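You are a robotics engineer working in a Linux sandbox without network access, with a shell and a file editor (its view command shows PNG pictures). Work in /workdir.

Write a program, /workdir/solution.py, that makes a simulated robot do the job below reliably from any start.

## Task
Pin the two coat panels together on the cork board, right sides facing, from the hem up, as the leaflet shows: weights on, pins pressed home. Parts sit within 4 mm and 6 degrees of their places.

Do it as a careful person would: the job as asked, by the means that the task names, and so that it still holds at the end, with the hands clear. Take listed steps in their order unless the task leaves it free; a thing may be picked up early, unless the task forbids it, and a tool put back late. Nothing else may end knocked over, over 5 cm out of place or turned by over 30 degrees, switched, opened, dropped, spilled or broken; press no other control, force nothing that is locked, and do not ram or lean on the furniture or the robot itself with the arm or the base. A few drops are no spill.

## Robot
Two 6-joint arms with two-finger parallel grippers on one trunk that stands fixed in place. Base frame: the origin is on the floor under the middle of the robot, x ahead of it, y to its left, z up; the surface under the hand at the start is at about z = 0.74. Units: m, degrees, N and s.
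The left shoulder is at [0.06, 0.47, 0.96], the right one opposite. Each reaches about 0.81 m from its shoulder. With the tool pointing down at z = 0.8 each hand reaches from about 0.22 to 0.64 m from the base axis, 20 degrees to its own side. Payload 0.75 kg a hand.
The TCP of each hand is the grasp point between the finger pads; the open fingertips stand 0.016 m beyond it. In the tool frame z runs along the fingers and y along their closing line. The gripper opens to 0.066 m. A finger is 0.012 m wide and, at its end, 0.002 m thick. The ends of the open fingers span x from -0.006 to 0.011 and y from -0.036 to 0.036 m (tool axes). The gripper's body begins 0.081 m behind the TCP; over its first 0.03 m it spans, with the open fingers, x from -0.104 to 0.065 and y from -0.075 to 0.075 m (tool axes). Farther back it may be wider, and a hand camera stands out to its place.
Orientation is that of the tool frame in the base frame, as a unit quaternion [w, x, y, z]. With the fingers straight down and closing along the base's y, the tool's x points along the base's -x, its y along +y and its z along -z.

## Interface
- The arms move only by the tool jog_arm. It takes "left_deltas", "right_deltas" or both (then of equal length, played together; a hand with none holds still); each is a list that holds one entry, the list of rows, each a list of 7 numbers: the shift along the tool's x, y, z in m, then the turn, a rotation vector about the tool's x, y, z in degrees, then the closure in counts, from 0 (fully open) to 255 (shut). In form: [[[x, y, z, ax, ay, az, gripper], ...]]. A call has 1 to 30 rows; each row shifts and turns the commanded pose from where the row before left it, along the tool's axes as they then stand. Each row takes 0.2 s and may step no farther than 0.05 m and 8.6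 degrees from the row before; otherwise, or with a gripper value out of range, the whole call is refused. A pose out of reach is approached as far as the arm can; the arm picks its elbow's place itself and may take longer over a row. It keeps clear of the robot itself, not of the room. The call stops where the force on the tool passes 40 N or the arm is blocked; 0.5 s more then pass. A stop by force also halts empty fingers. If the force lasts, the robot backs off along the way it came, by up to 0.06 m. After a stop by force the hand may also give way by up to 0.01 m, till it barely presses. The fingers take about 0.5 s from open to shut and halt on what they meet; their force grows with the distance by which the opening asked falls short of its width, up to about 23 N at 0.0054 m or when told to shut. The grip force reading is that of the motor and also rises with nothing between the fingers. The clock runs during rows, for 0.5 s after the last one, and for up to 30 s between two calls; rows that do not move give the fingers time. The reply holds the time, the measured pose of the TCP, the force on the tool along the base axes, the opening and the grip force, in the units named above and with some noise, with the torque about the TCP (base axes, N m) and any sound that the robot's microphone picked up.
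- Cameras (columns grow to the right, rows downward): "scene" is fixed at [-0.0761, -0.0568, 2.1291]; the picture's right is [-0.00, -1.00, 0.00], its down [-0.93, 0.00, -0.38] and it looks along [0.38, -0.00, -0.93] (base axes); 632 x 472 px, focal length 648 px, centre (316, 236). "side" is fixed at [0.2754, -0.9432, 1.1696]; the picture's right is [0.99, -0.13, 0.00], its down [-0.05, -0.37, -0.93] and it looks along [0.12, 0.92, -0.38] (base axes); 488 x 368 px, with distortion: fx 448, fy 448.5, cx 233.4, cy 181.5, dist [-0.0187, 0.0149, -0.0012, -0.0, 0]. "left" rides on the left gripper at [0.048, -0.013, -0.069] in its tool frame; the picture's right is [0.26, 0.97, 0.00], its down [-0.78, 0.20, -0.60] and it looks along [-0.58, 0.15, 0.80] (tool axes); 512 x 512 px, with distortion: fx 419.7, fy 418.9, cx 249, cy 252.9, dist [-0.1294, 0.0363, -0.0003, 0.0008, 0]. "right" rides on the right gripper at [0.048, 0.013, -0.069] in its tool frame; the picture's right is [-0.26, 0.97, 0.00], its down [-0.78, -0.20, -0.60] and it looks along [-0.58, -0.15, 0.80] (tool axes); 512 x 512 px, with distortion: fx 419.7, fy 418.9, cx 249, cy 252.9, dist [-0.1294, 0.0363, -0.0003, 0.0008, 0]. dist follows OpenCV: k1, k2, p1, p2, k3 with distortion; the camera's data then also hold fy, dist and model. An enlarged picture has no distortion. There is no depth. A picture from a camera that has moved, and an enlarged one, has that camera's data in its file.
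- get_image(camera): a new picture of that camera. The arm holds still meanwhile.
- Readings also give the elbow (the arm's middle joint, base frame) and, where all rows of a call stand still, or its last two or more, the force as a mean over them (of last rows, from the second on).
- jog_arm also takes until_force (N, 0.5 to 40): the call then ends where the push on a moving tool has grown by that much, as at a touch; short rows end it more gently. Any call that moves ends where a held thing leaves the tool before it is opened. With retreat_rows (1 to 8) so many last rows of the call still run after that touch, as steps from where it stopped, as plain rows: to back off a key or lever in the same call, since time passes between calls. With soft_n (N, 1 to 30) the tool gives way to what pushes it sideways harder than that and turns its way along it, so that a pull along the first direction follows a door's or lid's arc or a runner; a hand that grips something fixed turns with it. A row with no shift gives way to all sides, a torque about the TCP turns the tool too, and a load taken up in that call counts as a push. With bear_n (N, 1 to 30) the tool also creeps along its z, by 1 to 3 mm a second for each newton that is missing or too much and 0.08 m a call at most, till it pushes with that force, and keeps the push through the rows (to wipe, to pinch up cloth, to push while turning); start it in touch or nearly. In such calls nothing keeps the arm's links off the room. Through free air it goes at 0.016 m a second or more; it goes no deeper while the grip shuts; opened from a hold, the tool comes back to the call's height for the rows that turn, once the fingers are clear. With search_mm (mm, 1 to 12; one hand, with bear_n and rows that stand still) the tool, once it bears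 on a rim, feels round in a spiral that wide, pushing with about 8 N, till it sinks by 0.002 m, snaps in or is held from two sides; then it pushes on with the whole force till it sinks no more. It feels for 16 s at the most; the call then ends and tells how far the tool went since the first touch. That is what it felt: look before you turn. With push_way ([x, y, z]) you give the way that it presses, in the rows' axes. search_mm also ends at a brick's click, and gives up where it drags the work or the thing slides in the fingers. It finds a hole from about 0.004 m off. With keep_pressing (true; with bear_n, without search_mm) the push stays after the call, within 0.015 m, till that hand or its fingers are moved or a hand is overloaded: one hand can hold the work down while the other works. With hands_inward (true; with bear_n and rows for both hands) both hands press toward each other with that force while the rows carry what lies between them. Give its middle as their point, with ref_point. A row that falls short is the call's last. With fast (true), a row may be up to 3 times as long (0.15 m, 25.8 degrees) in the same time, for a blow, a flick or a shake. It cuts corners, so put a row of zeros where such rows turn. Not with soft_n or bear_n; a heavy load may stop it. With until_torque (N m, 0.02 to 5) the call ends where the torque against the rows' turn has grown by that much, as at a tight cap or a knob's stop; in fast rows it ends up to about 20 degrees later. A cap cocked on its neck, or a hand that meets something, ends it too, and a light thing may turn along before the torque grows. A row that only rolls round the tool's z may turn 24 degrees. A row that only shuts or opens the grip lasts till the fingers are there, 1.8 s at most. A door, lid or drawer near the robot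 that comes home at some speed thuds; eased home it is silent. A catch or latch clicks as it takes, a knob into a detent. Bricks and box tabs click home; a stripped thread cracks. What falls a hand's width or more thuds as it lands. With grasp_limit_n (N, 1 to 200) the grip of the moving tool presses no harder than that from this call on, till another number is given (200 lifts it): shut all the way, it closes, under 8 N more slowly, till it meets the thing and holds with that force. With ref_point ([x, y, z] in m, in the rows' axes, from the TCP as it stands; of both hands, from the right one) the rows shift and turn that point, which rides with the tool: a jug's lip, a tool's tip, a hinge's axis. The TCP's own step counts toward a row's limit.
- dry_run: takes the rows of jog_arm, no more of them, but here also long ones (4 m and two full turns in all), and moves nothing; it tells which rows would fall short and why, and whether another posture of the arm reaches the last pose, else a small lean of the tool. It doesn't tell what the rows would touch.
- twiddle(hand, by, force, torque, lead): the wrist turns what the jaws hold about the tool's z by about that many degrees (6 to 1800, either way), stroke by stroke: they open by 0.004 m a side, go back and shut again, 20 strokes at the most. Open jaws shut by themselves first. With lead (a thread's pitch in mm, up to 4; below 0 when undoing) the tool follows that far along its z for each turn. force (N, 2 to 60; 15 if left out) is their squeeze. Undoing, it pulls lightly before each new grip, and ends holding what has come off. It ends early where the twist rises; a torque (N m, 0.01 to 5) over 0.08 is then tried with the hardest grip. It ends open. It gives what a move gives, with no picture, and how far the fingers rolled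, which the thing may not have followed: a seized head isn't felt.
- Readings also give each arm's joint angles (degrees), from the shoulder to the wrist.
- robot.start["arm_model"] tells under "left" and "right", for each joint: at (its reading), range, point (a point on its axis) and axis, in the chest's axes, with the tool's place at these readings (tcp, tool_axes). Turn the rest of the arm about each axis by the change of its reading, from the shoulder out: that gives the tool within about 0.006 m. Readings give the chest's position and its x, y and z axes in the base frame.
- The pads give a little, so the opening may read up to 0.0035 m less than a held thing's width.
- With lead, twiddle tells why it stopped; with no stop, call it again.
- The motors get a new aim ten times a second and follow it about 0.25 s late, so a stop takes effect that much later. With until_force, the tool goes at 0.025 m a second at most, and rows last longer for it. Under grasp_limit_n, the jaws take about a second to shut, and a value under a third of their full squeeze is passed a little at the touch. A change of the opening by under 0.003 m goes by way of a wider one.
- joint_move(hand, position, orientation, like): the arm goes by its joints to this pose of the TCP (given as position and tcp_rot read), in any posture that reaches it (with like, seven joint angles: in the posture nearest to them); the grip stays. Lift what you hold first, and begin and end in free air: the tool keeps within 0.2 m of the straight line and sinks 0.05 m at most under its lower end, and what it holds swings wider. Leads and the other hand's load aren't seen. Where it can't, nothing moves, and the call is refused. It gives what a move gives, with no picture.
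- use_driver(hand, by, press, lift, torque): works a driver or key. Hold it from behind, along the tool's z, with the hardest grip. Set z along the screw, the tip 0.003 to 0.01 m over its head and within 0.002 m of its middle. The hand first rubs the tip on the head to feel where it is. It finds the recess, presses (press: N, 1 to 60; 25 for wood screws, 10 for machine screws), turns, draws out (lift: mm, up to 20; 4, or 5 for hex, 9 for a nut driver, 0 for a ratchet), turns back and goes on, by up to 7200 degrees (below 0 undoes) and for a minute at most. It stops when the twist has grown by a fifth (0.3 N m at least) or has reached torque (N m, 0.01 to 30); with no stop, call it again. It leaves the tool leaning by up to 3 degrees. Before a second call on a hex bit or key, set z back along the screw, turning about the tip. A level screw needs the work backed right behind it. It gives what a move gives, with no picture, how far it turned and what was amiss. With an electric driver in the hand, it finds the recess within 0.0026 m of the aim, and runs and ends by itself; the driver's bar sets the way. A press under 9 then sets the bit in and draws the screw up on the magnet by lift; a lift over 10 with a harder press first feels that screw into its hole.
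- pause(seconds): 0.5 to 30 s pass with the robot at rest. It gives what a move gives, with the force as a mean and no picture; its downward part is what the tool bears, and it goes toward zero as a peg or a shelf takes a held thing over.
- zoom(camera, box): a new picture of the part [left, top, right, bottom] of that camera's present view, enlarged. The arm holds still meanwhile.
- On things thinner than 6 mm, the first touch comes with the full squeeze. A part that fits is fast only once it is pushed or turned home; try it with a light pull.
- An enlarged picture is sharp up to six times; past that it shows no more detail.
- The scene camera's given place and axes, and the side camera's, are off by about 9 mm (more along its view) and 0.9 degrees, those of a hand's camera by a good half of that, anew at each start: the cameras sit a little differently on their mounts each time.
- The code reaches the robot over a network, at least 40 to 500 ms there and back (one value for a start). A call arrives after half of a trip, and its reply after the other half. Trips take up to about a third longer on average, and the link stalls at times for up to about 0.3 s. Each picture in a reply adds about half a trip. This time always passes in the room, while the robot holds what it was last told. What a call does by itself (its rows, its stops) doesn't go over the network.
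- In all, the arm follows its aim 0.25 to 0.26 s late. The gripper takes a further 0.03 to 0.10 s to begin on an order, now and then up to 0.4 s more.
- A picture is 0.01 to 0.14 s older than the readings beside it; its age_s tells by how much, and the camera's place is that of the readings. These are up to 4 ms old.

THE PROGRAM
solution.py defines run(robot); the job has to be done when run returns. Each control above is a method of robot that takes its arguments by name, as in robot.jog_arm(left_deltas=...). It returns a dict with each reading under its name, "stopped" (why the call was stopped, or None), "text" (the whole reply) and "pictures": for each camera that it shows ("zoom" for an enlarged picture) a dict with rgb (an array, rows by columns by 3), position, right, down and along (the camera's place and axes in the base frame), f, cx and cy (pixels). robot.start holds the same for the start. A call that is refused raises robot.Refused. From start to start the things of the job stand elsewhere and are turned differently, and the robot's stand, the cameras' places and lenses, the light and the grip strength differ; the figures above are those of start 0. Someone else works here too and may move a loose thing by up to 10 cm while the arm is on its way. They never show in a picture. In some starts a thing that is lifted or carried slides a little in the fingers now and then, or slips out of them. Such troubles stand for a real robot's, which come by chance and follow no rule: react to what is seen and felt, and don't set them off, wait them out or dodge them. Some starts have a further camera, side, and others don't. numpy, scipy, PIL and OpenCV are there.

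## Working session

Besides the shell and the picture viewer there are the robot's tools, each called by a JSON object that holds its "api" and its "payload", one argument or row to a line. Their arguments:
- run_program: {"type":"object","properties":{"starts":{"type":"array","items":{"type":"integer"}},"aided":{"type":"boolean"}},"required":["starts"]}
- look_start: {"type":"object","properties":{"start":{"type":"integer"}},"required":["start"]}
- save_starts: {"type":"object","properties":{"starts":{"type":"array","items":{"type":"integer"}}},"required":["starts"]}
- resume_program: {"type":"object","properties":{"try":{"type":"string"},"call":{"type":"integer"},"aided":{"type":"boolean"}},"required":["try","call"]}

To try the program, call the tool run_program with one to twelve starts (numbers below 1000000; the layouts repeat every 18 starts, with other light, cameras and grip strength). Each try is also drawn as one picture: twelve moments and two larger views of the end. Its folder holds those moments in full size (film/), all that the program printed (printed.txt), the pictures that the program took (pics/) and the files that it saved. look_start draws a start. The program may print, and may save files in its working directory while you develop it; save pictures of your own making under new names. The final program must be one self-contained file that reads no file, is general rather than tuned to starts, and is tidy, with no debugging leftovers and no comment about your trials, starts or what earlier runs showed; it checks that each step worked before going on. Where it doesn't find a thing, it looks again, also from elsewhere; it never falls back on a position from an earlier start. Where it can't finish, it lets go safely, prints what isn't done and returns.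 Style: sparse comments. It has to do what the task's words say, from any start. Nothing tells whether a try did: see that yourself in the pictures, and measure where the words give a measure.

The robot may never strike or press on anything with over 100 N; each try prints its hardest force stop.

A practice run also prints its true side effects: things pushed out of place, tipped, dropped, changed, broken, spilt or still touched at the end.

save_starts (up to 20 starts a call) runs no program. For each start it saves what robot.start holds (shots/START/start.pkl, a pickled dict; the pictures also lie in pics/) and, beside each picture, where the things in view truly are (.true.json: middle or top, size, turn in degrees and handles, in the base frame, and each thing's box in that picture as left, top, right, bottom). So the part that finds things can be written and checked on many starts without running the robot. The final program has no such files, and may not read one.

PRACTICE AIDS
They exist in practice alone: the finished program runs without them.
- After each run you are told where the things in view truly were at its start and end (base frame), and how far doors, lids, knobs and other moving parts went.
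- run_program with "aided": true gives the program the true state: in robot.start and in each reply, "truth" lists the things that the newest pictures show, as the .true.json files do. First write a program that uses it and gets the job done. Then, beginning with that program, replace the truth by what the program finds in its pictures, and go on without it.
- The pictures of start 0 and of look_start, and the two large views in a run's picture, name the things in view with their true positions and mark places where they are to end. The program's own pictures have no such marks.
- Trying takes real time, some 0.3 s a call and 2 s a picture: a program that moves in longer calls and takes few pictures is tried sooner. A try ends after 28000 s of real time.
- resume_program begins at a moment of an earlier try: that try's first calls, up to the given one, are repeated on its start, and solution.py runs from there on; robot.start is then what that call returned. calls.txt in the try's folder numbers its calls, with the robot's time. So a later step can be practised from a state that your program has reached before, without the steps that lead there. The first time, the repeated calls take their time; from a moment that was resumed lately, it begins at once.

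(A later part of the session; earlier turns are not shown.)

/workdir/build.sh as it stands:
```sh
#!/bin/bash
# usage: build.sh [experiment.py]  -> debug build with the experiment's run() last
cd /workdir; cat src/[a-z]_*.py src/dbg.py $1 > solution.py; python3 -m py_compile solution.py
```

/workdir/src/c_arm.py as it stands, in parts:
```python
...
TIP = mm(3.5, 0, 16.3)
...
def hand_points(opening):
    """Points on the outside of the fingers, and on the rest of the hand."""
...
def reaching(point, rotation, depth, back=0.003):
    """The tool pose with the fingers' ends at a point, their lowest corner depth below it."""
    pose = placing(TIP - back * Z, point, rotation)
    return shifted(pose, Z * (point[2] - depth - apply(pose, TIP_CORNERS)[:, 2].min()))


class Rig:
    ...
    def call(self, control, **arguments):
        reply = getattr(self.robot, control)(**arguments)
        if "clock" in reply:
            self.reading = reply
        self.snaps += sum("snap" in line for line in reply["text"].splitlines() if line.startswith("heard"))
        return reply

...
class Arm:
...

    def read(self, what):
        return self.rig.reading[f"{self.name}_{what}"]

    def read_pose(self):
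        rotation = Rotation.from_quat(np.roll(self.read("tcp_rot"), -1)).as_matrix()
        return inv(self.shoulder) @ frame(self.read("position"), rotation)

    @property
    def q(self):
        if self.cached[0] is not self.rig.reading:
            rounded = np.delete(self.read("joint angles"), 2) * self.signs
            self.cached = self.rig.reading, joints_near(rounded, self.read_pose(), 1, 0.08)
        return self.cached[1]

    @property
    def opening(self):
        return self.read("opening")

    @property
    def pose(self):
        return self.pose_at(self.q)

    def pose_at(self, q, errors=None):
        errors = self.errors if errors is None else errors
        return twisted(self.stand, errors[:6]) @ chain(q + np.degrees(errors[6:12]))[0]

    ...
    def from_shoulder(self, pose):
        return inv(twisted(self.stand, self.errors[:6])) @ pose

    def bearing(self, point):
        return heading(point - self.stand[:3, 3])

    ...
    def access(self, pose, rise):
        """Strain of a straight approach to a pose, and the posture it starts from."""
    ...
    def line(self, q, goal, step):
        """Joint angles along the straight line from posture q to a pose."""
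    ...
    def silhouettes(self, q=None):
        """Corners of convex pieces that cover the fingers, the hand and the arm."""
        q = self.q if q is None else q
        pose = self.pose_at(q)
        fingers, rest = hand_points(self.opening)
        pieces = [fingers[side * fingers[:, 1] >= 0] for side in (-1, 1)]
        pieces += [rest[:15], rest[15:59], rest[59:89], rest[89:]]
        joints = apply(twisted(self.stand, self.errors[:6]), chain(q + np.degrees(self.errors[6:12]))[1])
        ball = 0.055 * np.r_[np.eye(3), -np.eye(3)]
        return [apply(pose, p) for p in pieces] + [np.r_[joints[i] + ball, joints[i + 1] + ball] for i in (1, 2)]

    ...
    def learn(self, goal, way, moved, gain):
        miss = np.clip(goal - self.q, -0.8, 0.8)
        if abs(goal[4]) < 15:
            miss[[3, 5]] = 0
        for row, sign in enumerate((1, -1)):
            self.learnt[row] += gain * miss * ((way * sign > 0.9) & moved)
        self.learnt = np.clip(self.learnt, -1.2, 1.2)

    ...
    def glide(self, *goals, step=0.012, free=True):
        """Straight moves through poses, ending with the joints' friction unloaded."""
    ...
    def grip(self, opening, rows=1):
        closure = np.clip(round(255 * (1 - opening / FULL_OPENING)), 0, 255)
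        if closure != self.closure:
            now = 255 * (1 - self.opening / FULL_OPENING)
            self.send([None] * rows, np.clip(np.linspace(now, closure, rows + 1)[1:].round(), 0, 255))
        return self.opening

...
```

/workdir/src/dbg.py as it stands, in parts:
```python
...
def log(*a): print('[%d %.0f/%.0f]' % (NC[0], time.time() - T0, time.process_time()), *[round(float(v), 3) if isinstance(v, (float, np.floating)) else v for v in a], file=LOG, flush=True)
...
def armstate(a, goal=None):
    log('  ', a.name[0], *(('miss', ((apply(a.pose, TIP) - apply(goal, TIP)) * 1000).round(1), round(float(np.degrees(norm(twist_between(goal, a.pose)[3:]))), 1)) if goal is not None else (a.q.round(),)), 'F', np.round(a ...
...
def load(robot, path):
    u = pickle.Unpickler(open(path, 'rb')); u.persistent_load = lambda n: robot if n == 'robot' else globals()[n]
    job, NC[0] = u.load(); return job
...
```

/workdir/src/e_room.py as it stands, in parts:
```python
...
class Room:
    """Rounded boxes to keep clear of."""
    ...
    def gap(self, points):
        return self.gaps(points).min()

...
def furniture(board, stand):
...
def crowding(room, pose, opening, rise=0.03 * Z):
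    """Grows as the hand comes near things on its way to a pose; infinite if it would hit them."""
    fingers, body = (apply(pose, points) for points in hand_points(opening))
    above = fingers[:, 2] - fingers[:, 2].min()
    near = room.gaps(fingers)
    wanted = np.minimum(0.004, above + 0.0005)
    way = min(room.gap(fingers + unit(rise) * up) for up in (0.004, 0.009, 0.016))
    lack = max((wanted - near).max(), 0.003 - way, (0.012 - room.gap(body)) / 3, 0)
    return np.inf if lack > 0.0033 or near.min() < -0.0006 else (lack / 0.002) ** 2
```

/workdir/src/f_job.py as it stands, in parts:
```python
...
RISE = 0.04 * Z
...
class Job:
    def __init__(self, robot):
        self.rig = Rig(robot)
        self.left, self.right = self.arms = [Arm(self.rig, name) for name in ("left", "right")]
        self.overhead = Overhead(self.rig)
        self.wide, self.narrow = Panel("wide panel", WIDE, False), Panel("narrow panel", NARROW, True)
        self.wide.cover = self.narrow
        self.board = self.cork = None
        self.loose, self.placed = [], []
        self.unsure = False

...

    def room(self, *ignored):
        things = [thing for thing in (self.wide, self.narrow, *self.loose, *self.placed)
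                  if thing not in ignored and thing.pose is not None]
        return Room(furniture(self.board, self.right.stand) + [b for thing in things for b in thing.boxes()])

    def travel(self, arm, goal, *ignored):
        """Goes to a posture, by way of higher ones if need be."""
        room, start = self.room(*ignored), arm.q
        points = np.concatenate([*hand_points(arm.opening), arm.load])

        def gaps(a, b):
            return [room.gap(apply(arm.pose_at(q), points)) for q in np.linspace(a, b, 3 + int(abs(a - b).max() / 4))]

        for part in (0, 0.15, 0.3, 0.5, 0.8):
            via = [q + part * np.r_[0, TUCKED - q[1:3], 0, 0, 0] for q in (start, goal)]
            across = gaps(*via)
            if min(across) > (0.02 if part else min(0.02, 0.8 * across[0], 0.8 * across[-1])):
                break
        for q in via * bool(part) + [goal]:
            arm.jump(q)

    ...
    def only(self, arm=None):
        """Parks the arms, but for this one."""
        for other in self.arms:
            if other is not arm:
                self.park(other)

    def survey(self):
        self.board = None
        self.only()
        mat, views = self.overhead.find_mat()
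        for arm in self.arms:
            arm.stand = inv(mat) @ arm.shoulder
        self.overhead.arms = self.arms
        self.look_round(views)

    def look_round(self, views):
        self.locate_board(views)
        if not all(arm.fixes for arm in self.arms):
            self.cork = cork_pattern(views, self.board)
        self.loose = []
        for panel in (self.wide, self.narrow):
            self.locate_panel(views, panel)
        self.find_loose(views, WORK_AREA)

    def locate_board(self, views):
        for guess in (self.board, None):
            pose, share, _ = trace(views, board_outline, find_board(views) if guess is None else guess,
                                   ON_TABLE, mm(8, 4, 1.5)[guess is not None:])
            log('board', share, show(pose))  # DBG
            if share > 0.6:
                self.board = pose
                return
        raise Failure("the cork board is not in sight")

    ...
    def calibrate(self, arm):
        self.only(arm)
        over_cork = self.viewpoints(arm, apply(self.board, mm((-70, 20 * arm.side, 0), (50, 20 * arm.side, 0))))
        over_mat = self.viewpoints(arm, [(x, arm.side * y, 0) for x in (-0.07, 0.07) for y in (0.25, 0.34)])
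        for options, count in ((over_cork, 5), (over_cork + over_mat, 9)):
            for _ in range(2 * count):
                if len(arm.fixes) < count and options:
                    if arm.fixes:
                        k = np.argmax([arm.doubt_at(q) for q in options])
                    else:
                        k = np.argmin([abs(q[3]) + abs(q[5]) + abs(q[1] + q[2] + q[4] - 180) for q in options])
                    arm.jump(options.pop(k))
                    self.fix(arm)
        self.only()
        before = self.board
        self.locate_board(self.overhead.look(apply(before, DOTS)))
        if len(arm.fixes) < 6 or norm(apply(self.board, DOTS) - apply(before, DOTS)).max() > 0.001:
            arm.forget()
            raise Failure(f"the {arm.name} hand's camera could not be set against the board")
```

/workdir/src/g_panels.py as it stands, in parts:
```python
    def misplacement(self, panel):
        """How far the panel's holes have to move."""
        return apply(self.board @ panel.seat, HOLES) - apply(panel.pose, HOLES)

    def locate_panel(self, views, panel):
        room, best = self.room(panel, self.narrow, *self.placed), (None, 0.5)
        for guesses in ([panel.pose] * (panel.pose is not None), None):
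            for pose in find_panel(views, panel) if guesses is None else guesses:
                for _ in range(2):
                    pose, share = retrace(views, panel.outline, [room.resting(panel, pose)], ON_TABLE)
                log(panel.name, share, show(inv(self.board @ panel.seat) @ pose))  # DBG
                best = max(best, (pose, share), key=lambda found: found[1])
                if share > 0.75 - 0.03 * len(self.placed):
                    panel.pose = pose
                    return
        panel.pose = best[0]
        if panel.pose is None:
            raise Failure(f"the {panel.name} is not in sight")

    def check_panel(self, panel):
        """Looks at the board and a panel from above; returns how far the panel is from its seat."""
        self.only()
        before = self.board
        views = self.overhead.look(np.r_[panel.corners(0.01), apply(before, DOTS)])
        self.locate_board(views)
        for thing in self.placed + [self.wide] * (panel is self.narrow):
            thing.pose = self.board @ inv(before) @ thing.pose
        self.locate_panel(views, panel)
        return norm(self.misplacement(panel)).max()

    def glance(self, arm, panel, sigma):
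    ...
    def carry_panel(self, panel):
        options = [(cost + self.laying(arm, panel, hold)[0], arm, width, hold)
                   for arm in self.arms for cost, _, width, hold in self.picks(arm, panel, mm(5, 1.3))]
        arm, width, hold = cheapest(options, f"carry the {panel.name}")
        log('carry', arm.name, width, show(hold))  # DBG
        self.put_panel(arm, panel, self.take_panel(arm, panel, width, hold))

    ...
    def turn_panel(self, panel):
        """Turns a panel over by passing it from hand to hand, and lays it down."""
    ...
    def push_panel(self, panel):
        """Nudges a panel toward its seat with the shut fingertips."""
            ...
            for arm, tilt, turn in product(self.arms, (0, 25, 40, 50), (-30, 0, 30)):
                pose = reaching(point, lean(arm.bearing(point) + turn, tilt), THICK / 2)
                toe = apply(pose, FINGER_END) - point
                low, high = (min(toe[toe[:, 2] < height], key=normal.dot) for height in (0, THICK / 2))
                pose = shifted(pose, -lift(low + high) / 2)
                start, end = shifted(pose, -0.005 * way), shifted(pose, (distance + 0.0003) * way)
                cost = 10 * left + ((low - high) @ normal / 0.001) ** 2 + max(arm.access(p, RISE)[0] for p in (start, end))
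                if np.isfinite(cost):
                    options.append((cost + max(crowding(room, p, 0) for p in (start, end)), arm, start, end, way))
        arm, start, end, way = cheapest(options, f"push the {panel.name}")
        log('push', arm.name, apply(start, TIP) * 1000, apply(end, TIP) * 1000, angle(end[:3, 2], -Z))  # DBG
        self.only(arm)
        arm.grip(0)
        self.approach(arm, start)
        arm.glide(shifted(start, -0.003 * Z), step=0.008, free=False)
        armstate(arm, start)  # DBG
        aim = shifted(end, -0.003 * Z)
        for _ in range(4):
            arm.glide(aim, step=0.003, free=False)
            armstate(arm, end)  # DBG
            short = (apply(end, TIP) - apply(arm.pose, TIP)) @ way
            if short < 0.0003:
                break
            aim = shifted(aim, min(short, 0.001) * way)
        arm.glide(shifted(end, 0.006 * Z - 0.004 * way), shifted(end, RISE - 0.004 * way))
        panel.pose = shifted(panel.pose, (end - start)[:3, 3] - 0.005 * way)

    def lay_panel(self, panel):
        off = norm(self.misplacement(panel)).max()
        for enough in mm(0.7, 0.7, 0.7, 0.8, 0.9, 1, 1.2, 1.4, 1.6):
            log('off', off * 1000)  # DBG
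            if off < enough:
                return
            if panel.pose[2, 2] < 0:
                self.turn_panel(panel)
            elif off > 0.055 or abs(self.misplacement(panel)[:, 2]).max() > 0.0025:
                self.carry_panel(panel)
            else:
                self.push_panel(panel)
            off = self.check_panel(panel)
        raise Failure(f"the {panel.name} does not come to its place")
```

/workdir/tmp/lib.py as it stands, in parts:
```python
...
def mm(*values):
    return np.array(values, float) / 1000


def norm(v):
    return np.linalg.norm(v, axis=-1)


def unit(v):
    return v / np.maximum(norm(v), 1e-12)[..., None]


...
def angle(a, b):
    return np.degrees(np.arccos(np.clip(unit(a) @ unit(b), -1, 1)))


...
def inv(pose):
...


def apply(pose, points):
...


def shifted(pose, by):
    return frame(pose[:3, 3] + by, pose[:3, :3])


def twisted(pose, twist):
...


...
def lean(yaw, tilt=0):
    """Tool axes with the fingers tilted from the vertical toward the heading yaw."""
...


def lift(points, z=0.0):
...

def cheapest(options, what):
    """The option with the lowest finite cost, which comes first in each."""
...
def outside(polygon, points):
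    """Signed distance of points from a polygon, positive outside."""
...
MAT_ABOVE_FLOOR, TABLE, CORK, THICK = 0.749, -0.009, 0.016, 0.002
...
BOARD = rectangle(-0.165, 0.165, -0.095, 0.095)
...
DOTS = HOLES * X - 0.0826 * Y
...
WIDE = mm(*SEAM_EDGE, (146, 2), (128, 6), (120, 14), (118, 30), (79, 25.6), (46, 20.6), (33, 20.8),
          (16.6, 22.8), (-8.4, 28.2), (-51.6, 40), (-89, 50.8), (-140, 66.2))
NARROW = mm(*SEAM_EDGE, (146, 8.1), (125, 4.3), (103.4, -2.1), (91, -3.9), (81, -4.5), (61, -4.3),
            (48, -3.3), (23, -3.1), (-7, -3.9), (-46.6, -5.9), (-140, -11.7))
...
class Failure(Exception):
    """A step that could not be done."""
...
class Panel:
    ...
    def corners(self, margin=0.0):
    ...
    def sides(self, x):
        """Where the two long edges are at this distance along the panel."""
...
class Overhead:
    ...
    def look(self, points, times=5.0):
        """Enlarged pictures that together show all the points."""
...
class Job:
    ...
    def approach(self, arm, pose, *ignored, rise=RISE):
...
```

```bash
cd /workdir && grep -hE "sight|poise|press|hole|PIN|heard|FAIL" runs/030_start10/log.txt | grep -v cheapest | tr -s ' ' | sed -E 's/^\[([0-9]+) [0-9\/]+\]/\1/; s/\[ /[/g; s/ \]/]/g' | cut -c1-130 | sed -n 1,125p
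```

```text
205 hole 0.75 [0.06 0.52 -0.26]
205 hole 1.0 [-0.36 0.25 -0.24]
205 sight [-0.4 -0.4 0.6] [1. -1.9 -0.] point [0.85 0.33 7.68] axis [-0.32 -2.12]
206 poise [0.68 1.09 0.19]
207 poise [0.11 1.41 1.51]
208 poise [0.37 0.33 0.64]
209 press 0.5 [-0.59 -0.02 4.53] [-6.7, -8.5, 9.6]
210 NOTE jog_arm ['heard: snap']
210 press 3.0 [-0.74 0.21 0.73] [-3.8, -5.1, 7.9]
215 PIN 1 [0.02 0.17 -0.24] [-1.45 -0.74]
236 hole 0.792 [0.04 0.47 -0.2]
236 hole 1.0 [-0.06 -0.01 -0.1]
236 sight [-0.7 -0.1 0.6] [0.8 -1.9 -0.] point [2.12 0.08 8.55] axis [-0.71 -2.28]
237 poise [0.51 0.58 0.09]
238 poise [-1.32 -0.18 -1.75]
239 poise [-0.26 0.28 0.38]
240 press 0.5 [-0.75 0.23 5.38] [-5.1, -5.6, 7.0]
241 press 3.0 [-0.54 0.37 1.75] [-4.8, -2.9, 7.1]
242 NOTE jog_arm ['heard: snap']
242 press 5.0 [-0.71 0.07 -0.38] [-2.8, -1.9, 7.3]
247 PIN 2 [0.41 -0.1 -1.02] [1.62 2.68]
263 FAILURE there is no way to watch the pin
302 hole 0.75 [-0.23 -0.1 -0.21]
302 hole 1.0 [0.08 -0.34 -0.56]
302 sight [0.5 0.3 -1.7] [0.9 0.6 -0.] point [0.77 1.56 6.58] axis [0.99 -0.25]
303 poise [0.55 0.25 1.85]
304 press 0.5 [-0.47 0.59 4.7] [-7.8, -7.8, 9.6]
305 press 3.0 [-0.39 0.75 2.86] [-4.3, -3.9, 8.1]
306 NOTE jog_arm ['heard: snap']
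306 press 5.0 [-0.44 0.87 0.2] [-3.0, -1.4, 6.8]
311 PIN 3 [0.6 0.09 -1.34] [1.26 6.29]
330 hole 0.667 [-0.05 0.21 -0.17]
330 hole 1.0 [0.07 -0.24 -0.33]
330 sight [-0.6 0.2 0.9] [0.3 -2.9 0.] point [2.03 2.49 9.93] axis [-1.59 -3.03]
331 poise [-0.89 0.56 1.38]
332 poise [1.58 -0.31 0.27]
333 poise [-0.07 -0.55 -0.07]
334 press 0.5 [-0.7 0.06 5.75] [-5.2, -6.5, 7.4]
335 press 3.0 [-0.63 0.37 2.71] [-5.2, -3.8, 7.5]
336 NOTE jog_arm ['heard: snap']
336 press 5.0 [-0.34 0.4 -0.21] [-4.3, -3.5, 11.1]
341 PIN 4 [0.51 -0.41 -0.61] [1.15 1.74]
350 FAILURE the right hand missed the red pin
375 FAILURE the right hand missed the red pin
410 hole 0.75 [-0.32 -0.09 -0.31]
410 hole 1.0 [0.41 -0.55 -0.5]
410 sight [0.7 0.4 0.5] [0.4 -4.5 0.] point [-1. 0.34 2.55] axis [-1.57 -3.76]
411 poise [0.05 -0.12 -2.66]
412 press 0.5 [0.27 0.82 9.41] [-4.3, -3.2, 6.8]
414 poise [-1.52 -2. -4.67]
415 poise [-1.69 0.44 -2.2]
416 poise [-1.57 -0.54 -2.81]
417 poise [0.05 -0.41 -0.78]
418 press 0.5 [0.23 -0.75 6.37] [-6.3, -4.6, 6.3]
419 press 3.0 [1.17 0.25 6.29] [-6.6, -7.1, 10.3]
420 press 5.0 [1.99 0.39 5.76] [-6.9, -6.4, 13.2]
421 press 7.0 [1.14 -1.65 -1.36] [-2.6, -5.1, 7.7]
422 press 10.0 [-0.27 -3.42 -6.87] [-2.3, -3.8, 11.2]
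423 press 14.0 [-0.39 -3.54 -7.28] [1.1, 0.3, 11.6]
428 PIN 5 [1.55 -1.18 -7.23] [-0.66 1.43]
432 poise [0.09 -0.16 -0.15]
433 press 0.5 [-0.35 0.28 3.4] [1.6, -1.7, 2.6]
434 press 3.0 [-2.89 2. -5.02] [0.0, 0.8, 1.5]
435 press 5.0 [-4.45 4.14 -12.02] [-7.1, 9.4, 5.0]
436 press 7.0 [-2.51 2.88 -11.31] [-6.0, 6.8, 8.9]
437 press 10.0 [-1.34 2.22 -10.91] [-5.7, 8.5, 14.5]
438 press 14.0 [-1.28 2.25 -10.94] [0.9, -0.2, 17.7]
441 PIN 5 [0.61 0.75 6.78] [0.65 -1.55]
441 FAILURE the red pin does not stand in its hole
471 hole 0.0 [-0.48 -0.48 -0.29]
471 hole 1.0 [0.33 -0.1 0.38]
471 sight [0.2 0.1 -0.1] [-0.1 -3.2 -0.] point [0.91 0.1 4.55] axis [-1.7 -2.45]
472 poise [1.2 0.14 1.09]
473 poise [1.31 -0.08 1.53]
474 poise [1.4 0.67 1.72]
475 poise [-0.84 -0.19 -0.63]
476 poise [0.45 0.93 1.81]
477 poise [-0.36 -0.88 -0.34]
478 poise [0.71 -1.06 -0.4]
479 poise [-1.47 1.07 -0.31]
480 poise [1.5 0.45 1.43]
481 poise [-0.48 0.33 -0.13]
482 press 0.5 [-0.91 -0.2 5.94] [-6.9, -6.4, 8.3]
483 press 3.0 [-0.34 0.22 1.89] [-6.0, -4.4, 7.9]
484 NOTE jog_arm ['heard: snap']
484 press 5.0 [-0.71 0.03 -0.84] [-3.8, -2.0, 8.6]
489 PIN 5 [0.65 -0.22 -0.88] [0.27 0.04]
511 FAILURE the white pin slipped
535 NOTE jog_arm ['heard: pop']
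546 hole 0.0 [0. 0. 0.]
546 hole 0.0 [0.61 0.11 0.15]
546 sight [0.2 -0.1 0.5] [-0.5 0.6 -0.] point [2.6 0.81 7.75] axis [-0.86 0.65]
547 poise [2.03 0.11 3.23]
548 poise [-0.29 0.37 1.35]
549 press 0.5 [0.09 1.46 10.59] [-6.5, -5.8, 8.6]
551 poise [-1.27 -0.87 -1.49]
552 poise [-0.37 -0.84 0.99]
553 poise [-1.05 0.16 -1.31]
554 poise [0.18 1.06 -1.08]
555 poise [-0.58 0.24 -0.45]
556 press 0.5 [-0.13 0.6 10.66] [-8.4, -5.7, 7.3]
562 hole 0.792 [-0.54 -1.46 -0.62]
562 hole 0.417 [0.05 -0.07 -0.19]
562 sight [1.4 -0.2 -0.1] [0.2 -3.6 0.] point [-0.08 3.45 8.61] axis [0.29 -3.78]
563 poise [-0.71 -0.22 -1.23]
564 poise [-0.83 -0.57 -0.72]
565 poise [2.07 1.12 3.82]
566 poise [-0.39 0.11 -0.41]
567 press 0.5 [-1.94 -0.01 4.96] [-6.1, -3.6, 3.2]
568 press 3.0 [-2.61 -0.47 1.17] [-11.3, -7.1, 6.7]
569 NOTE jog_arm ['heard: snap']
569 press 5.0 [-2.42 -0.37 -0.33] [-15.4, -9.6, 13.3]
574 PIN 6 [-1.47 0.17 -1.79] [-3.62 0.32]
578 FAILURE the narrow panel is not in sight
592 FAILURE the narrow panel is not in sight
607 FAILURE the narrow panel is not in sight
622 FAILURE the narrow panel is not in sight
637 FAILURE the narrow panel is not in sight
651 FAILURE the narrow panel is not in sight
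```

```bash
cd /workdir && for s in 3 1 10; do echo == $s; awk -F'[][ ]' '$2<=195' runs/030_start$s/log.txt | grep -E "\] +(wide|narrow|push|let go|carry|turn|board)" | tr -s ' ' | sed -E 's/^\[([0-9]+) [0-9\/]+\]/\1/; s/\[ /[/g; s/ \]/]/g' | cut -c1-110; done; awk -F'[][ ]' '$2>=489 && $2<=536' runs/030_start10/log.txt | grep -E "fetch|inspect|pop|miss|loose" | tr -s ' ' | cut -c1-200
```

```text
== 3
15 board 0.985 [-0. -0. 16.] [0. 0. -0.]
15 wide panel 0.826 [0. 215.3 -2.] [0. 0. 0.]
15 narrow panel 0.913 [0.1 -216.6 -4.] [180. 0. -0.]
36 board 0.995 [-0.1 -0.2 16.] [0. 0. 0.]
57 board 0.99 [-0.1 -0.2 16.] [0. 0. 0.]
57 carry left 0.059 [32.1 -8.6 12.] [0.8 130. -0.4]
74 let go at [-0.3 -0.1 6.2] [-0.2 -0.1 -0.1]
80 board 0.995 [-0. -0.1 16.] [0. 0. -0.]
80 wide panel 0.991 [0.1 16.1 0.] [0. 0. -0.1]
80 push left [-18.24 54.19 18.12] [-16.32 33. 18.12] 25.0
89 board 0.986 [-0. -0.3 16.] [0. 0. -0.]
89 wide panel 0.816 [-0.3 -0.2 0.] [0. -0. 0.]
89 turn right [3.5 -22.2 -8.3] [-0. -0. -175.1] [-70.6 -30.3 9.6] [-169. -9.8 -54.9] [-163.5 -13. 210.9] [-89.
120 let go at [0.3 0.1 4.1] [0.1 -0.2 0.]
126 board 0.995 [0.1 -0.4 16.] [0. 0. 0.]
126 narrow panel 0.94 [2. 17.1 0.] [0. -0. -1.2]
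126 push left [-12.8 18.58 21.22] [-16.83 -4.01 21.22] 40.0
136 board 0.99 [0.1 -0.4 16.] [0. 0. 0.]
136 narrow panel 0.746 [1.6 -0.3 0.] [0. -0. -0.2]
136 narrow panel 0.216 [2.6 -12.7 0.] [-180. -2.7 -0.]
136 narrow panel 0.316 [1.3 -91.2 -18.] [-0. -0. -3.4]
136 push right [-2.66 -49.02 20.12] [-5.87 -43.64 20.12] 25.0
146 board 0.995 [0. -0.4 16.] [0. 0. 0.]
146 narrow panel 0.883 [2.8 3.4 0.] [0. 0. -0.3]
146 push left [0.82 4.84 21.22] [-2.31 -4.05 21.22] 40.0
156 board 0.99 [0. -0.5 16.] [0. 0. 0.]
156 narrow panel 0.769 [1.1 -0.4 0.] [0. -0. -0.1]
156 push right [-3.09 -49.18 20.12] [-6.24 -43.91 20.12] 25.0
165 board 0.995 [0. -0.5 16.] [0. 0. 0.]
165 narrow panel 0.871 [1.3 3.1 0.] [0. 0. 0.]
165 push left [5.23 4.62 21.22] [2.55 -3.58 21.22] 40.0
175 board 0.99 [0.1 -0.6 16.] [0. 0. 0.]
175 narrow panel 0.848 [1.4 -0.3 0.] [0. 0. -0.]
175 push right [-2.72 -49.18 20.12] [-5.91 -43.86 20.12] 25.0
183 board 0.99 [0. -0.6 16.] [0. 0. 0.]
183 narrow panel 0.771 [0.6 3.9 0.] [0. -0. 0.2]
183 push left [3.64 5.49 21.23] [2.48 -3.64 21.23] 40.0
193 board 0.99 [0. -0.6 16.] [0. 0. 0.]
193 narrow panel 0.92 [1.2 -0.3 0.] [0. 0. -0.]
== 1
14 board 0.987 [0. -0.1 16.] [0. -0. -0.]
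14 wide panel 0.768 [0.2 215.2 -2.] [0. -0. 0.]
14 narrow panel 0.828 [0.2 -216.6 -4.] [180. 0. 0.]
34 board 0.993 [-0.1 -0.2 16.] [0. -0. 0.]
54 board 0.993 [-0.1 -0.2 16.] [-0. -0. -0.]
54 carry left 0.059 [29.4 -8.6 9.1] [171. -1. 55.6]
69 let go at [0.5 -0.3 4.4] [-0. -0.1 -0.]
75 board 0.985 [-0. -0.2 16.] [-0. -0. -0.]
75 wide panel 0.966 [0.6 -0.1 0.] [-0. 0. -0.1]
75 turn right [18.7 -21.1 -10.2] [-30.7 -0.8 -174.2] [-24.1 -25. 13.8] [-8.1 147.8 2.3] [-149.6 -60.5 211.2] [
103 let go at [0.3 -0. 4.5] [-0. -0. 0.1]
109 board 0.99 [-0. -0.2 16.] [-0. -0. -0.]
109 narrow panel 0.942 [1.1 0.2 0.] [-0. 0. 0.2]
109 push left [64.41 0.77 21.83] [63.35 -5.33 21.83] 50.0
120 board 0.99 [-0. -0.3 16.] [-0. -0. -0.]
120 narrow panel 0.925 [1.2 -0.4 0.] [-0. 0. -0.]
120 push right [-2.93 -48.67 21.22] [-6.14 -43.31 21.22] 40.0
131 board 0.99 [-0. -0.3 16.] [-0. -0. -0.]
131 narrow panel 0.745 [-0.3 1.7 0.] [-0. 0. 0.1]
131 narrow panel 0.256 [0.4 -10.4 -0.] [180. 4.1 -0.]
131 narrow panel 0.471 [-25.9 3.2 3.3] [0. 1.3 -0.1]
131 push left [0.3 3.77 20.12] [1.97 -3.07 20.12] 25.0
139 board 0.99 [-0. -0.3 16.] [-0. -0. -0.]
139 narrow panel 0.991 [0.8 -0.1 -0.] [-0. 0. -0.]
== 10
13 board 0.997 [-0.1 -0.1 16.] [0. -0. 0.]
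13 wide panel 0.792 [0.2 215.5 -2.] [-0. 0. -0.]
13 narrow panel 0.943 [0.1 -216.4 -4.] [180. 0. -0.]
33 board 0.993 [-0.1 -0.2 16.] [0. 0. 0.]
53 board 0.993 [-0.1 -0.2 16.] [0. 0. 0.]
53 carry left 0.059 [32.1 -8.6 12.] [0.8 130. -0.4]
68 let go at [-0.1 0.3 4.6] [0.2 -0.1 0.1]
75 board 0.989 [-0.1 -0.1 16.] [0. 0. -0.]
75 wide panel 0.993 [-0.2 32. 0.] [0. -0. -0.]
75 push left [-18.56 69.73 18.12] [-15.16 32.73 18.12] 25.0
84 board 0.996 [-0. -0.2 16.] [0. 0. -0.]
84 wide panel 0.985 [-0.4 0.1 0.] [0. -0. 0.]
84 turn right [3.5 -22.2 -8.3] [-0. -0. -175.1] [-90.6 -32.4 9.6] [-169.1 -9.2 -55.] [-126.2 28.4 211.] [-89.4
115 let go at [0.6 -1. 4.9] [-0.4 -0.1 -0.]
121 board 0.987 [-0.1 -0.3 16.] [0. 0. 0.]
121 narrow panel 0.916 [0.6 15.2 0.] [0. -0. 0.2]
121 push right [-0.82 19.53 20.12] [0.04 -0.95 20.12] 25.0
132 board 0.981 [-0.1 -0.3 16.] [0. 0. 0.]
132 narrow panel 0.917 [1.4 -0.1 0.] [0. -0. -0.1]
132 push right [157.55 -1.48 21.22] [151.4 1.58 21.22] 40.0
146 board 0.995 [-0.1 -0.4 16.] [0. 0. -0.]
146 narrow panel 0.973 [-0.4 0.4 0.] [0. 0. -0.]
189 board 0.991 [-0.1 -0.4 16.] [0. 0. 0.]
189 narrow panel 0.957 [-0.4 0.4 0.] [0. 0. -0.]
[495 2314/210] r miss [ 3.2 -0.4 0.3] 0.5 F [10 10 3] o 0.0
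[496 2334/210] r miss [1.7 0. 0.4] 0.5 F [0 3 1] o 0.0
[497 2352/210] r miss [1.5 0.3 0.4] 0.4 F [1 0 0] o 0.0
[498 2369/210] r miss [ 0.6 -0.5 0.2] 0.5 F [-3 -2 2] o 0.0
[502 2383/213] fetch right white pin 0.419 tilt 49.0 h -0.473
[505 2390/215] inspect white pin [ -56.09 -285.69 5.5 ] now [ 1.24 -1.97 -0. ] 1.208
[506 2392/215] r miss [-1.6 -2.4 -0.2] 0.5 F [-1 0 -1] o 18.0
[507 2397/215] r miss [-1.6 -2.3 -0.2] 0.7 F [-4 -2 1] o 17.6
[508 2404/215] r miss [-0.4 -1.3 -0.1] 0.3 F [1 0 0] o 18.0
[509 2409/215] r miss [-1.2 -1.2 -0. ] 0.4 F [0 1 0] o 9.7
[526 2459/238] loose r[-141 -288 6] r[-13 -40 46]^ w[ 8 -437 5] w[ 1 -454 0]^ w[ -72 -288 6] w[-73 -48 45]^ w[-43 -44 46]^
[526 2464/243] fetch right white pin 0.55 tilt 49.0 h -0.473
[529 2483/246] inspect white pin [-73.04 -47.86 45. ] now [ -2.9 4.7 -15.99] 1.214
[531 2488/246] r miss [ 0.8 -1.7 0.5] 0.5 F [ 0 -2 0] o 18.0
[532 2490/246] r miss [ 0.5 -0.6 -1.3] 0.3 F [ 1 0 -2] o 18.0
[533 2491/246] r miss [0.2 0.8 0.6] 0.3 F [ 1 2 -1] o 18.0
[534 2499/246] r miss [0.6 0.4 0.6] 0.3 F [2 2 0] o 9.7
[535 2511/246] NOTE jog_arm ['heard: pop']
```

```bash
cd /workdir && grep -n "dump step" runs/030_start3/log.txt runs/030_start10/log.txt runs/030_start15/log.txt runs/030_start1/log.txt | sed -E 's/runs.030_start([0-9]+).*\[([0-9]+) .*step([0-9]+)/\1:\3:\2/' | xargs
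cp -r src tmp/src_030
python3 - <<'E'
import re
def sub(f, a, b, n=1):
    s = open('src/'+f).read(); assert s.count(a) >= 1, (f, a); open('src/'+f,'w').write(s.replace(a, b) if n == 0 else s.replace(a, b, n))
# arm
sub('c_arm.py', '''        self.snaps += sum("snap" in line for line in reply["text"].splitlines() if line.startswith("heard"))
''', '''        heard = "".join(line for line in reply["text"].splitlines() if line.startswith("heard"))
        self.snaps += ("snap" in heard) - ("pop" in heard)
''')
sub('c_arm.py', '''    def pose_at(self, q, errors=None):''', '''    @property
    def base(self):
        return twisted(self.stand, self.errors[:6])

    def pose_at(self, q, errors=None):''')
sub('c_arm.py', "inv(twisted(self.stand, self.errors[:6])) @ pose", "inv(self.base) @ pose")
sub('c_arm.py', "apply(twisted(self.stand, self.errors[:6]), chain", "apply(self.base, chain")
sub('c_arm.py', '''        miss = np.clip(goal - self.q, -0.8, 0.8)
''', '''        miss = np.clip(goal - self.q, -0.8, 0.8) * (abs(goal - self.q)[:3].max() < 1.5)
''')
# job
sub('f_job.py', '''    def room(self, *ignored):
        things = [thing for thing in (self.wide, self.narrow, *self.loose, *self.placed)
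                  if thing not in ignored and thing.pose is not None]
        return Room(furniture(self.board, self.right.stand) + [b for thing in things for b in thing.boxes()])
''', '''    def things(self):
        return [thing for thing in (*self.panels, *self.loose, *self.placed) if thing.pose is not None]

    def on_board(self, things):
        return [thing for thing in things if outside(BOARD, apply(inv(self.board), thing.pose[:3, 3])) < 0]

    def room(self, *ignored):
        boxes = [box for thing in self.things() if thing not in ignored for box in thing.boxes()]
        return Room(furniture(self.board, self.right.base) + boxes)
''')
sub('f_job.py', '''        self.wide, self.narrow = Panel("wide panel", WIDE, False), Panel("narrow panel", NARROW, True)''',
 '''        self.wide, self.narrow = self.panels = Panel("wide panel", WIDE, False), Panel("narrow panel", NARROW, True)''')
sub('f_job.py', '''        room, start = self.room(*ignored), arm.q
        points = np.concatenate([*hand_points(arm.opening), arm.load])

''', '''        room, points = self.room(*ignored), np.concatenate([*hand_points(arm.opening), arm.load])
        if room.gap(apply(arm.pose, points)) < 0.028:
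            arm.glide(shifted(arm.pose, 0.025 * Z))
        start = arm.q

''')
sub('f_job.py', '''        self.board = None
        self.only()
        mat''', '''        self.board = self.wide.pose = self.narrow.pose = None
        self.loose = []
        self.only()
        mat''')
sub('f_job.py', '''        for panel in (self.wide, self.narrow):
            self.locate_panel''', '''        for panel in self.panels[::-1]:
            self.locate_panel''')
sub('f_job.py', '''            if share > 0.6:
                self.board = pose''', '''            if share > 0.6:
                for thing in self.on_board(self.things()):
                    thing.pose = pose @ inv(self.board) @ thing.pose
                self.board = pose''')
sub('e_room.py', '''(0.012 - room.gap(body)) / 3, 0)''', '''(0.012 - room.gap(np.r_[body, body + rise])) / 3, 0)''')
# panels
sub('g_panels.py', "self.room(panel, self.narrow, *self.placed), (None, 0.5)", "self.room(panel, self.narrow, *self.placed, *self.loose), (None, 0.45)")
sub('g_panels.py', '''    def check_panel(self, panel):
        """Looks at the board and a panel from above; returns how far the panel is from its seat."""
        self.only()
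        before = self.board
        views = self.overhead.look(np.r_[panel.corners(0.01), apply(before, DOTS)])
        self.locate_board(views)
        for thing in self.placed + [self.wide] * (panel is self.narrow):
            thing.pose = self.board @ inv(before) @ thing.pose
        self.locate_panel(views, panel)
        return norm(self.misplacement(panel)).max()
''', '''    def check_panels(self, panels):
        """Looks at the board and at panels from above."""
        self.only()
        views = self.overhead.look(np.concatenate([apply(self.board, DOTS), *(p.corners(0.01) for p in panels)]))
        self.locate_board(views)
        for panel in panels[::-1]:
            self.locate_panel(views, panel)
''')
s = open('src/g_panels.py').read()
i = s.index("        arm, start, end, way = cheapest(options, f\"push the")
s = s[:i] + '''        self.slide(panel, *cheapest(options, f"push the {panel.name}"), 0.005)

    def drag_panel(self, panel):
        """Draws a panel that is nearly in place against the rail and the stops, with the fingertips on top of it."""
        room, options = self.room(*self.panels), []
        stroke = lift(self.misplacement(panel).mean(0)) + self.board[:3, :3] @ mm(-1.5, -1.2, 0)
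        for arm, x, tilt, turn in product(self.arms, mm(-20, 5, -85), (0, 25, 40, 50), (-30, 0, 30)):
            point = apply(panel.pose, (x, panel.sides(x)[1] - 0.012, THICK / 2))
            start = reaching(point, lean(arm.bearing(point) + turn, tilt), 0)
            end = shifted(start, stroke)
            cost = ((x - panel.centre[0]) / 0.05) ** 2 + (tilt / 50) ** 2 + max(arm.access(p, RISE)[0] for p in (start, end))
            if np.isfinite(cost):
                options.append((cost + max(crowding(room, p, 0) for p in (start, end)), arm, start, end))
        self.slide(panel, *cheapest(options, f"draw the {panel.name} to its place"), 0.002)

    def slide(self, panel, arm, start, end, idle):
        """Strokes the shut fingertips along, pressing lightly; the panel follows but for an idle length."""
        log('slide', panel.name, idle, arm.name, apply(start, TIP) * 1000, apply(end, TIP) * 1000, angle(end[:3, 2], -Z))  # DBG
        way = unit((end - start)[:3, 3])
''' + s[s.index("        self.only(arm)\n        arm.grip(0)"):s.index("    def lay_panel")].replace("- 0.005 * way)\n\n", "- idle * way)\n\n") + '''    def arrange(self, panels, tolerances, first_hole=0):
        """Brings panels to their seats, looking after each move; tells whether their holes are in line."""
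        for turn, tolerance in enumerate(tolerances):
            wrong = [p for p in panels if norm(self.misplacement(p)[first_hole:]).max() > tolerance]
            if not wrong or turn == len(tolerances) - 1:
                return not wrong
            panel, moves = wrong[0], self.misplacement(wrong[0])
            if panel.pose[2, 2] < 0:
                self.turn_panel(panel)
            elif norm(moves).max() > 0.055 or abs(moves[:, 2]).max() > 0.0025:
                self.carry_panel(panel)
            elif norm(moves).max() > 0.004 or turn % 3 == 0:
                self.push_panel(panel)
            else:
                self.drag_panel(panel)
            self.check_panels(panels)

    def lay_panel(self, index):
        if not self.arrange(self.panels[:index + 1], mm(1, 1, 1, 1, 1.1, 1.2, 1.4, 1.6, 1.8)):
            raise Failure(f"the {self.panels[index].name} does not come to its place")
'''
s = s.replace("for p in (start, end)), arm, start, end, way))", "for p in (start, end)), arm, start, end))")
open('src/g_panels.py','w').write(s)
sub('i_pins.py', '''        for panel in (self.wide, self.narrow):
            yield f"lay the {panel.name}", partial(self.lay_panel, panel)''', '''        for index, panel in enumerate(self.panels):
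            yield f"lay the {panel.name}", partial(self.lay_panel, index)''')
E
cat > exp/drag.py <<'E'
def run(robot):
    job = load(robot, '/workdir/runs/030_start3/step4.pkl'); job.panels = job.wide, job.narrow
    job.check_panels(job.panels)
    job.drag_panel(job.narrow); job.check_panels(job.panels)
    job.drag_panel(job.wide); job.check_panels(job.panels)
    for p, d in ((job.narrow, mm(5, 4, 0)), (job.wide, mm(5, 3, 0))):
        seat = p.seat; p.seat = shifted(seat, d); job.drag_panel(p); p.seat = seat; job.check_panels(job.panels)
        job.drag_panel(p); job.check_panels(job.panels)
E
./build.sh exp/drag.py
```

```text
3:0:15 3:1:36 3:2:57 3:3:89 3:4:194 3:5:211 3:6:231 10:0:13 10:1:33 10:2:53 10:3:84 10:4:147 10:5:167 10:6:187 10:7:215 10:8:247 10:9:313 10:10:341 10:11:489 10:12:576 15:0:11 15:1:31 15:2:51 15:3:120 15:4:185 15:5:202 15:6:222 1:0:14 1:1:34 1:2:54 1:3:75 1:4:140
```

{"api": "resume_program", "payload": {
  "try": "030_start3",
  "call": 194
}}

```text
start 3: the program ran to its end; ended at 498 s after 53 calls; force stops 0; side effects: none; picture: runs/031_start3/film.png
truly, at the start (base frame, m): trial side panel middle [0.543, 0.226, 0.764], turned -90.0 degrees; trial front panel middle [0.543, -0.179, 0.764], turned 90.0 degrees; brass cloth weight middle [0.495, 0.41, 0.765], turned -112.0 degrees; brass cloth weight middle [0.568, 0.44, 0.765], turned 150.0 degrees; push pin middle [0.459, -0.273, 0.754], turned -109.0 degrees; push pin middle [0.455, -0.348, 0.768], turned -90.0 degrees; push pin middle [0.505, -0.252, 0.754], turned -113.0 degrees; push pin middle [0.526, -0.361, 0.768], turned -107.0 degrees; push pin middle [0.555, -0.266, 0.754], turned -137.0 degrees; push pin middle [0.555, -0.348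, 0.768], turned -90.0 degrees; push pin middle [0.58, -0.303, 0.768], turned -90.0 degrees; push pin middle [0.678, -0.4, 0.754], turned -138.0 degrees; push pin middle [0.598, -0.248, 0.754], turned 92.0 degrees; seam kit board middle [0.54, 0.01, 0.752], turned -90.0 degrees; pinning board middle [0.54, 0.01, 0.761], turned -90.0 degrees
truly, at the end (base frame, m): trial side panel middle [0.545, 0.01, 0.766], turned -90.0 degrees; trial front panel middle [0.545, -0.019, 0.768], turned -90.0 degrees; brass cloth weight middle [0.495, 0.41, 0.765], turned -112.0 degrees; brass cloth weight middle [0.568, 0.44, 0.765], turned 150.0 degrees; push pin middle [0.459, -0.273, 0.754], turned -109.0 degrees; push pin middle [0.455, -0.348, 0.768], turned -90.0 degrees; push pin middle [0.505, -0.252, 0.754], turned -113.0 degrees; push pin middle [0.526, -0.363, 0.768], turned -107.0 degrees; push pin middle [0.555, -0.266, 0.754], turned -137.0 degrees; push pin middle [0.555, -0.348, 0.768], turned -90.0 degrees; push pin middle [0.58, -0.303, 0.768], turned -90.0 degrees; push pin middle [0.678, -0.4, 0.754], turned -138.0 degrees; push pin middle [0.598, -0.248, 0.754], turned 92.0 degrees
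```

```bash
cd /workdir; ./L "panel|slide|miss|board|NOTE" | grep -v cheapest | cut -c1-120
```

```text
196 board 0.986 [0. -0.7 16.] [0. 0. 0.]
196 narrow panel 0.936 [0.1 0.1 0.] [0. -0. 0.]
196 wide panel 1.0 [0.1 0.6 0.] [0. 0. 0.]
196 slide narrow panel 0.002 right [-18.95 -16.23 22.13] [-20.56 -17.55 22.13] 25.0
198 r miss [1.2 -0.1 0.] 0.5 F [6 6 2] o 0.0
199 r miss [1. 0.4 1.9] 0.3 F [-7 -7 0] o 0.0
200 r miss [1. -0.9 0.2] 0.3 F [-3 -4 0] o 0.0
204 board 0.995 [0. -0.7 16.] [0. 0. -0.]
204 narrow panel 0.993 [0. 0.3 0.] [-0. 0. 0.1]
204 wide panel 1.0 [0. 0.7 0.] [0. 0. 0.1]
204 slide wide panel 0.002 left [-19.01 18.5 20.13] [-20.6 16.6 20.13] 25.0
206 l miss [1.6 0.3 0.4] 0.3 F [4 -5 3] o 0.0
207 l miss [3.6 1.9 0.4] 0.6 F [-3 3 1] o 0.0
208 l miss [3.3 1.8 0.1] 0.4 F [5 -4 4] o 0.0
209 l miss [3.4 1.7 0.1] 0.6 F [0 3 4] o 0.0
210 l miss [0.4 -2.1 1.7] 0.4 F [2 -4 1] o 0.0
214 board 0.99 [0.1 -0.8 16.] [0. 0. -0.]
214 narrow panel 0.99 [0.5 -0.3 0.] [-0. 0. 0.]
214 wide panel 1.0 [0.5 0.4 0.] [0. 0. 0.1]
214 slide narrow panel 0.002 right [-18.51 -16.76 22.13] [-15.54 -13.62 22.13] 25.0
216 r miss [0.6 1.4 -0.] 0.3 F [1 1 2] o 0.0
217 r miss [0.2 0.3 1.3] 0.2 F [-1 -2 1] o 0.0
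221 board 0.995 [0.1 -0.8 16.] [0. 0. 0.]
221 narrow panel 0.997 [2.2 1.2 0.] [-0. 0. 0.]
221 wide panel 1.0 [2.1 1.5 0.] [0. 0. 0.]
221 slide narrow panel 0.002 right [-16.82 -15.26 22.13] [-20.5 -17.64 22.13] 25.0
223 r miss [1.4 -0.4 0.2] 0.5 F [5 4 3] o 0.0
224 r miss [2.5 -0.4 0.3] 0.6 F [-2 -3 1] o 0.0
225 r miss [1.7 -0.8 0.4] 0.3 F [-6 -5 -1] o 0.0
226 r miss [0.7 -0.2 0.1] 0.6 F [5 4 2] o 0.0
227 r miss [0.2 -0.5 0.2] 0.6 F [7 6 1] o 0.0
231 board 0.995 [0.1 -0.8 16.] [0. 0. 0.]
231 narrow panel 0.997 [2.2 1.2 0.] [-0. 0. 0.]
231 wide panel 1.0 [2.1 1.6 0.] [0. 0. 0.]
231 slide wide panel 0.002 left [-16.92 19.26 20.13] [-15.53 19.51 20.13] 25.0
233 l miss [0.3 -0.6 0.4] 0.3 F [-2 2 4] o 0.0
234 l miss [0.1 -2.2 0.7] 0.1 F [3 -4 -1] o 0.0
238 board 0.995 [0. -0.8 16.] [0. 0. 0.]
238 narrow panel 0.993 [2.2 1. -0.] [0. -0. -0.1]
238 wide panel 1.0 [2.2 1.3 0.] [0. 0. -0.1]
238 slide wide panel 0.002 left [-16.87 19.07 20.13] [-20.49 16.53 20.13] 25.0
240 l miss [0.4 -0.9 0.6] 0.2 F [-4 4 1] o 0.0
241 l miss [4.3 1.3 0.4] 0.4 F [1 1 1] o 0.0
242 l miss [4.4 0.8 0.4] 0.9 F [4 -1 2] o 0.0
243 l miss [1.4 -1.6 1.] 0.4 F [3 -2 0] o 0.0
247 board 0.995 [0.1 -0.8 16.] [0. 0. 0.]
247 narrow panel 0.99 [2.3 -0. 0.] [-0. 0. -0.1]
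247 wide panel 0.99 [2.2 0.6 0.] [-0. 0. 0.]
```

```bash
cd /workdir && cat > exp/drag.py <<'E'
def slide(self, panel, arm, start, end, idle):
    log('slide', panel.name, DEPTH, OVER, arm.name, apply(start, TIP) * 1000, apply(end, TIP) * 1000, angle(end[:3, 2], -Z))
    way = unit((end - start)[:3, 3])
    self.only(arm); arm.grip(0); self.approach(arm, start)
    arm.glide(shifted(start, -0.003 * Z), step=0.008, free=False); armstate(arm, start)
    arm.glide(shifted(start, -DEPTH * Z), shifted(end, -DEPTH * Z + OVER * way), step=0.002, free=False); armstate(arm, end)
    arm.glide(shifted(end, 0.006 * Z), shifted(end, RISE))
Job.slide = slide
def run(robot):
    global DEPTH, OVER
    job = load(robot, '/workdir/runs/030_start3/step4.pkl'); job.panels = job.wide, job.narrow
    job.check_panels(job.panels)
    for DEPTH, OVER in ((.005, .003), (.008, .005)):
        for p in (job.narrow, job.wide):
            o = OVER; OVER = .001
            seat = job.narrow.seat; job.narrow.seat = shifted(seat, mm(3.5, 2.5, 0)); job.drag_panel(job.narrow); job.narrow.seat = seat; job.check_panels(job.panels)
            OVER = o
            job.drag_panel(p); job.check_panels(job.panels)
E
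./build.sh exp/drag.py
```

```text
(no output)
```

{"api": "resume_program", "payload": {
  "try": "030_start3",
  "call": 194
}}

```text
start 3: the program ran to its end; ended at 518 s after 58 calls; force stops 0; side effects: none; picture: runs/032_start3/film.png
truly, at the start (base frame, m): trial side panel middle [0.543, 0.226, 0.764], turned -90.0 degrees; trial front panel middle [0.543, -0.179, 0.764], turned 90.0 degrees; brass cloth weight middle [0.495, 0.41, 0.765], turned -112.0 degrees; brass cloth weight middle [0.568, 0.44, 0.765], turned 150.0 degrees; push pin middle [0.459, -0.273, 0.754], turned -109.0 degrees; push pin middle [0.455, -0.348, 0.768], turned -90.0 degrees; push pin middle [0.505, -0.252, 0.754], turned -113.0 degrees; push pin middle [0.526, -0.361, 0.768], turned -107.0 degrees; push pin middle [0.555, -0.266, 0.754], turned -137.0 degrees; push pin middle [0.555, -0.348, 0.768], turned -90.0 degrees; push pin middle [0.58, -0.303, 0.768], turned -90.0 degrees; push pin middle [0.678, -0.4, 0.754], turned -138.0 degrees; push pin middle [0.598, -0.248, 0.754], turned 92.0 degrees; seam kit board middle [0.54, 0.01, 0.752], turned -90.0 degrees; pinning board middle [0.54, 0.01, 0.761], turned -90.0 degrees
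truly, at the end (base frame, m): trial side panel middle [0.545, 0.01, 0.766], turned -90.0 degrees; trial front panel middle [0.545, -0.019, 0.768], turned -90.0 degrees; brass cloth weight middle [0.495, 0.41, 0.765], turned -112.0 degrees; brass cloth weight middle [0.568, 0.44, 0.765], turned 150.0 degrees; push pin middle [0.459, -0.273, 0.754], turned -109.0 degrees; push pin middle [0.455, -0.348, 0.768], turned -90.0 degrees; push pin middle [0.505, -0.252, 0.754], turned -113.0 degrees; push pin middle [0.526, -0.363, 0.768], turned -107.0 degrees; push pin middle [0.555, -0.266, 0.754], turned -137.0 degrees; push pin middle [0.555, -0.348, 0.768], turned -90.0 degrees; push pin middle [0.58, -0.303, 0.768], turned -90.0 degrees; push pin middle [0.678, -0.4, 0.754], turned -138.0 degrees; push pin middle [0.598, -0.248, 0.754], turned 92.0 degrees
```

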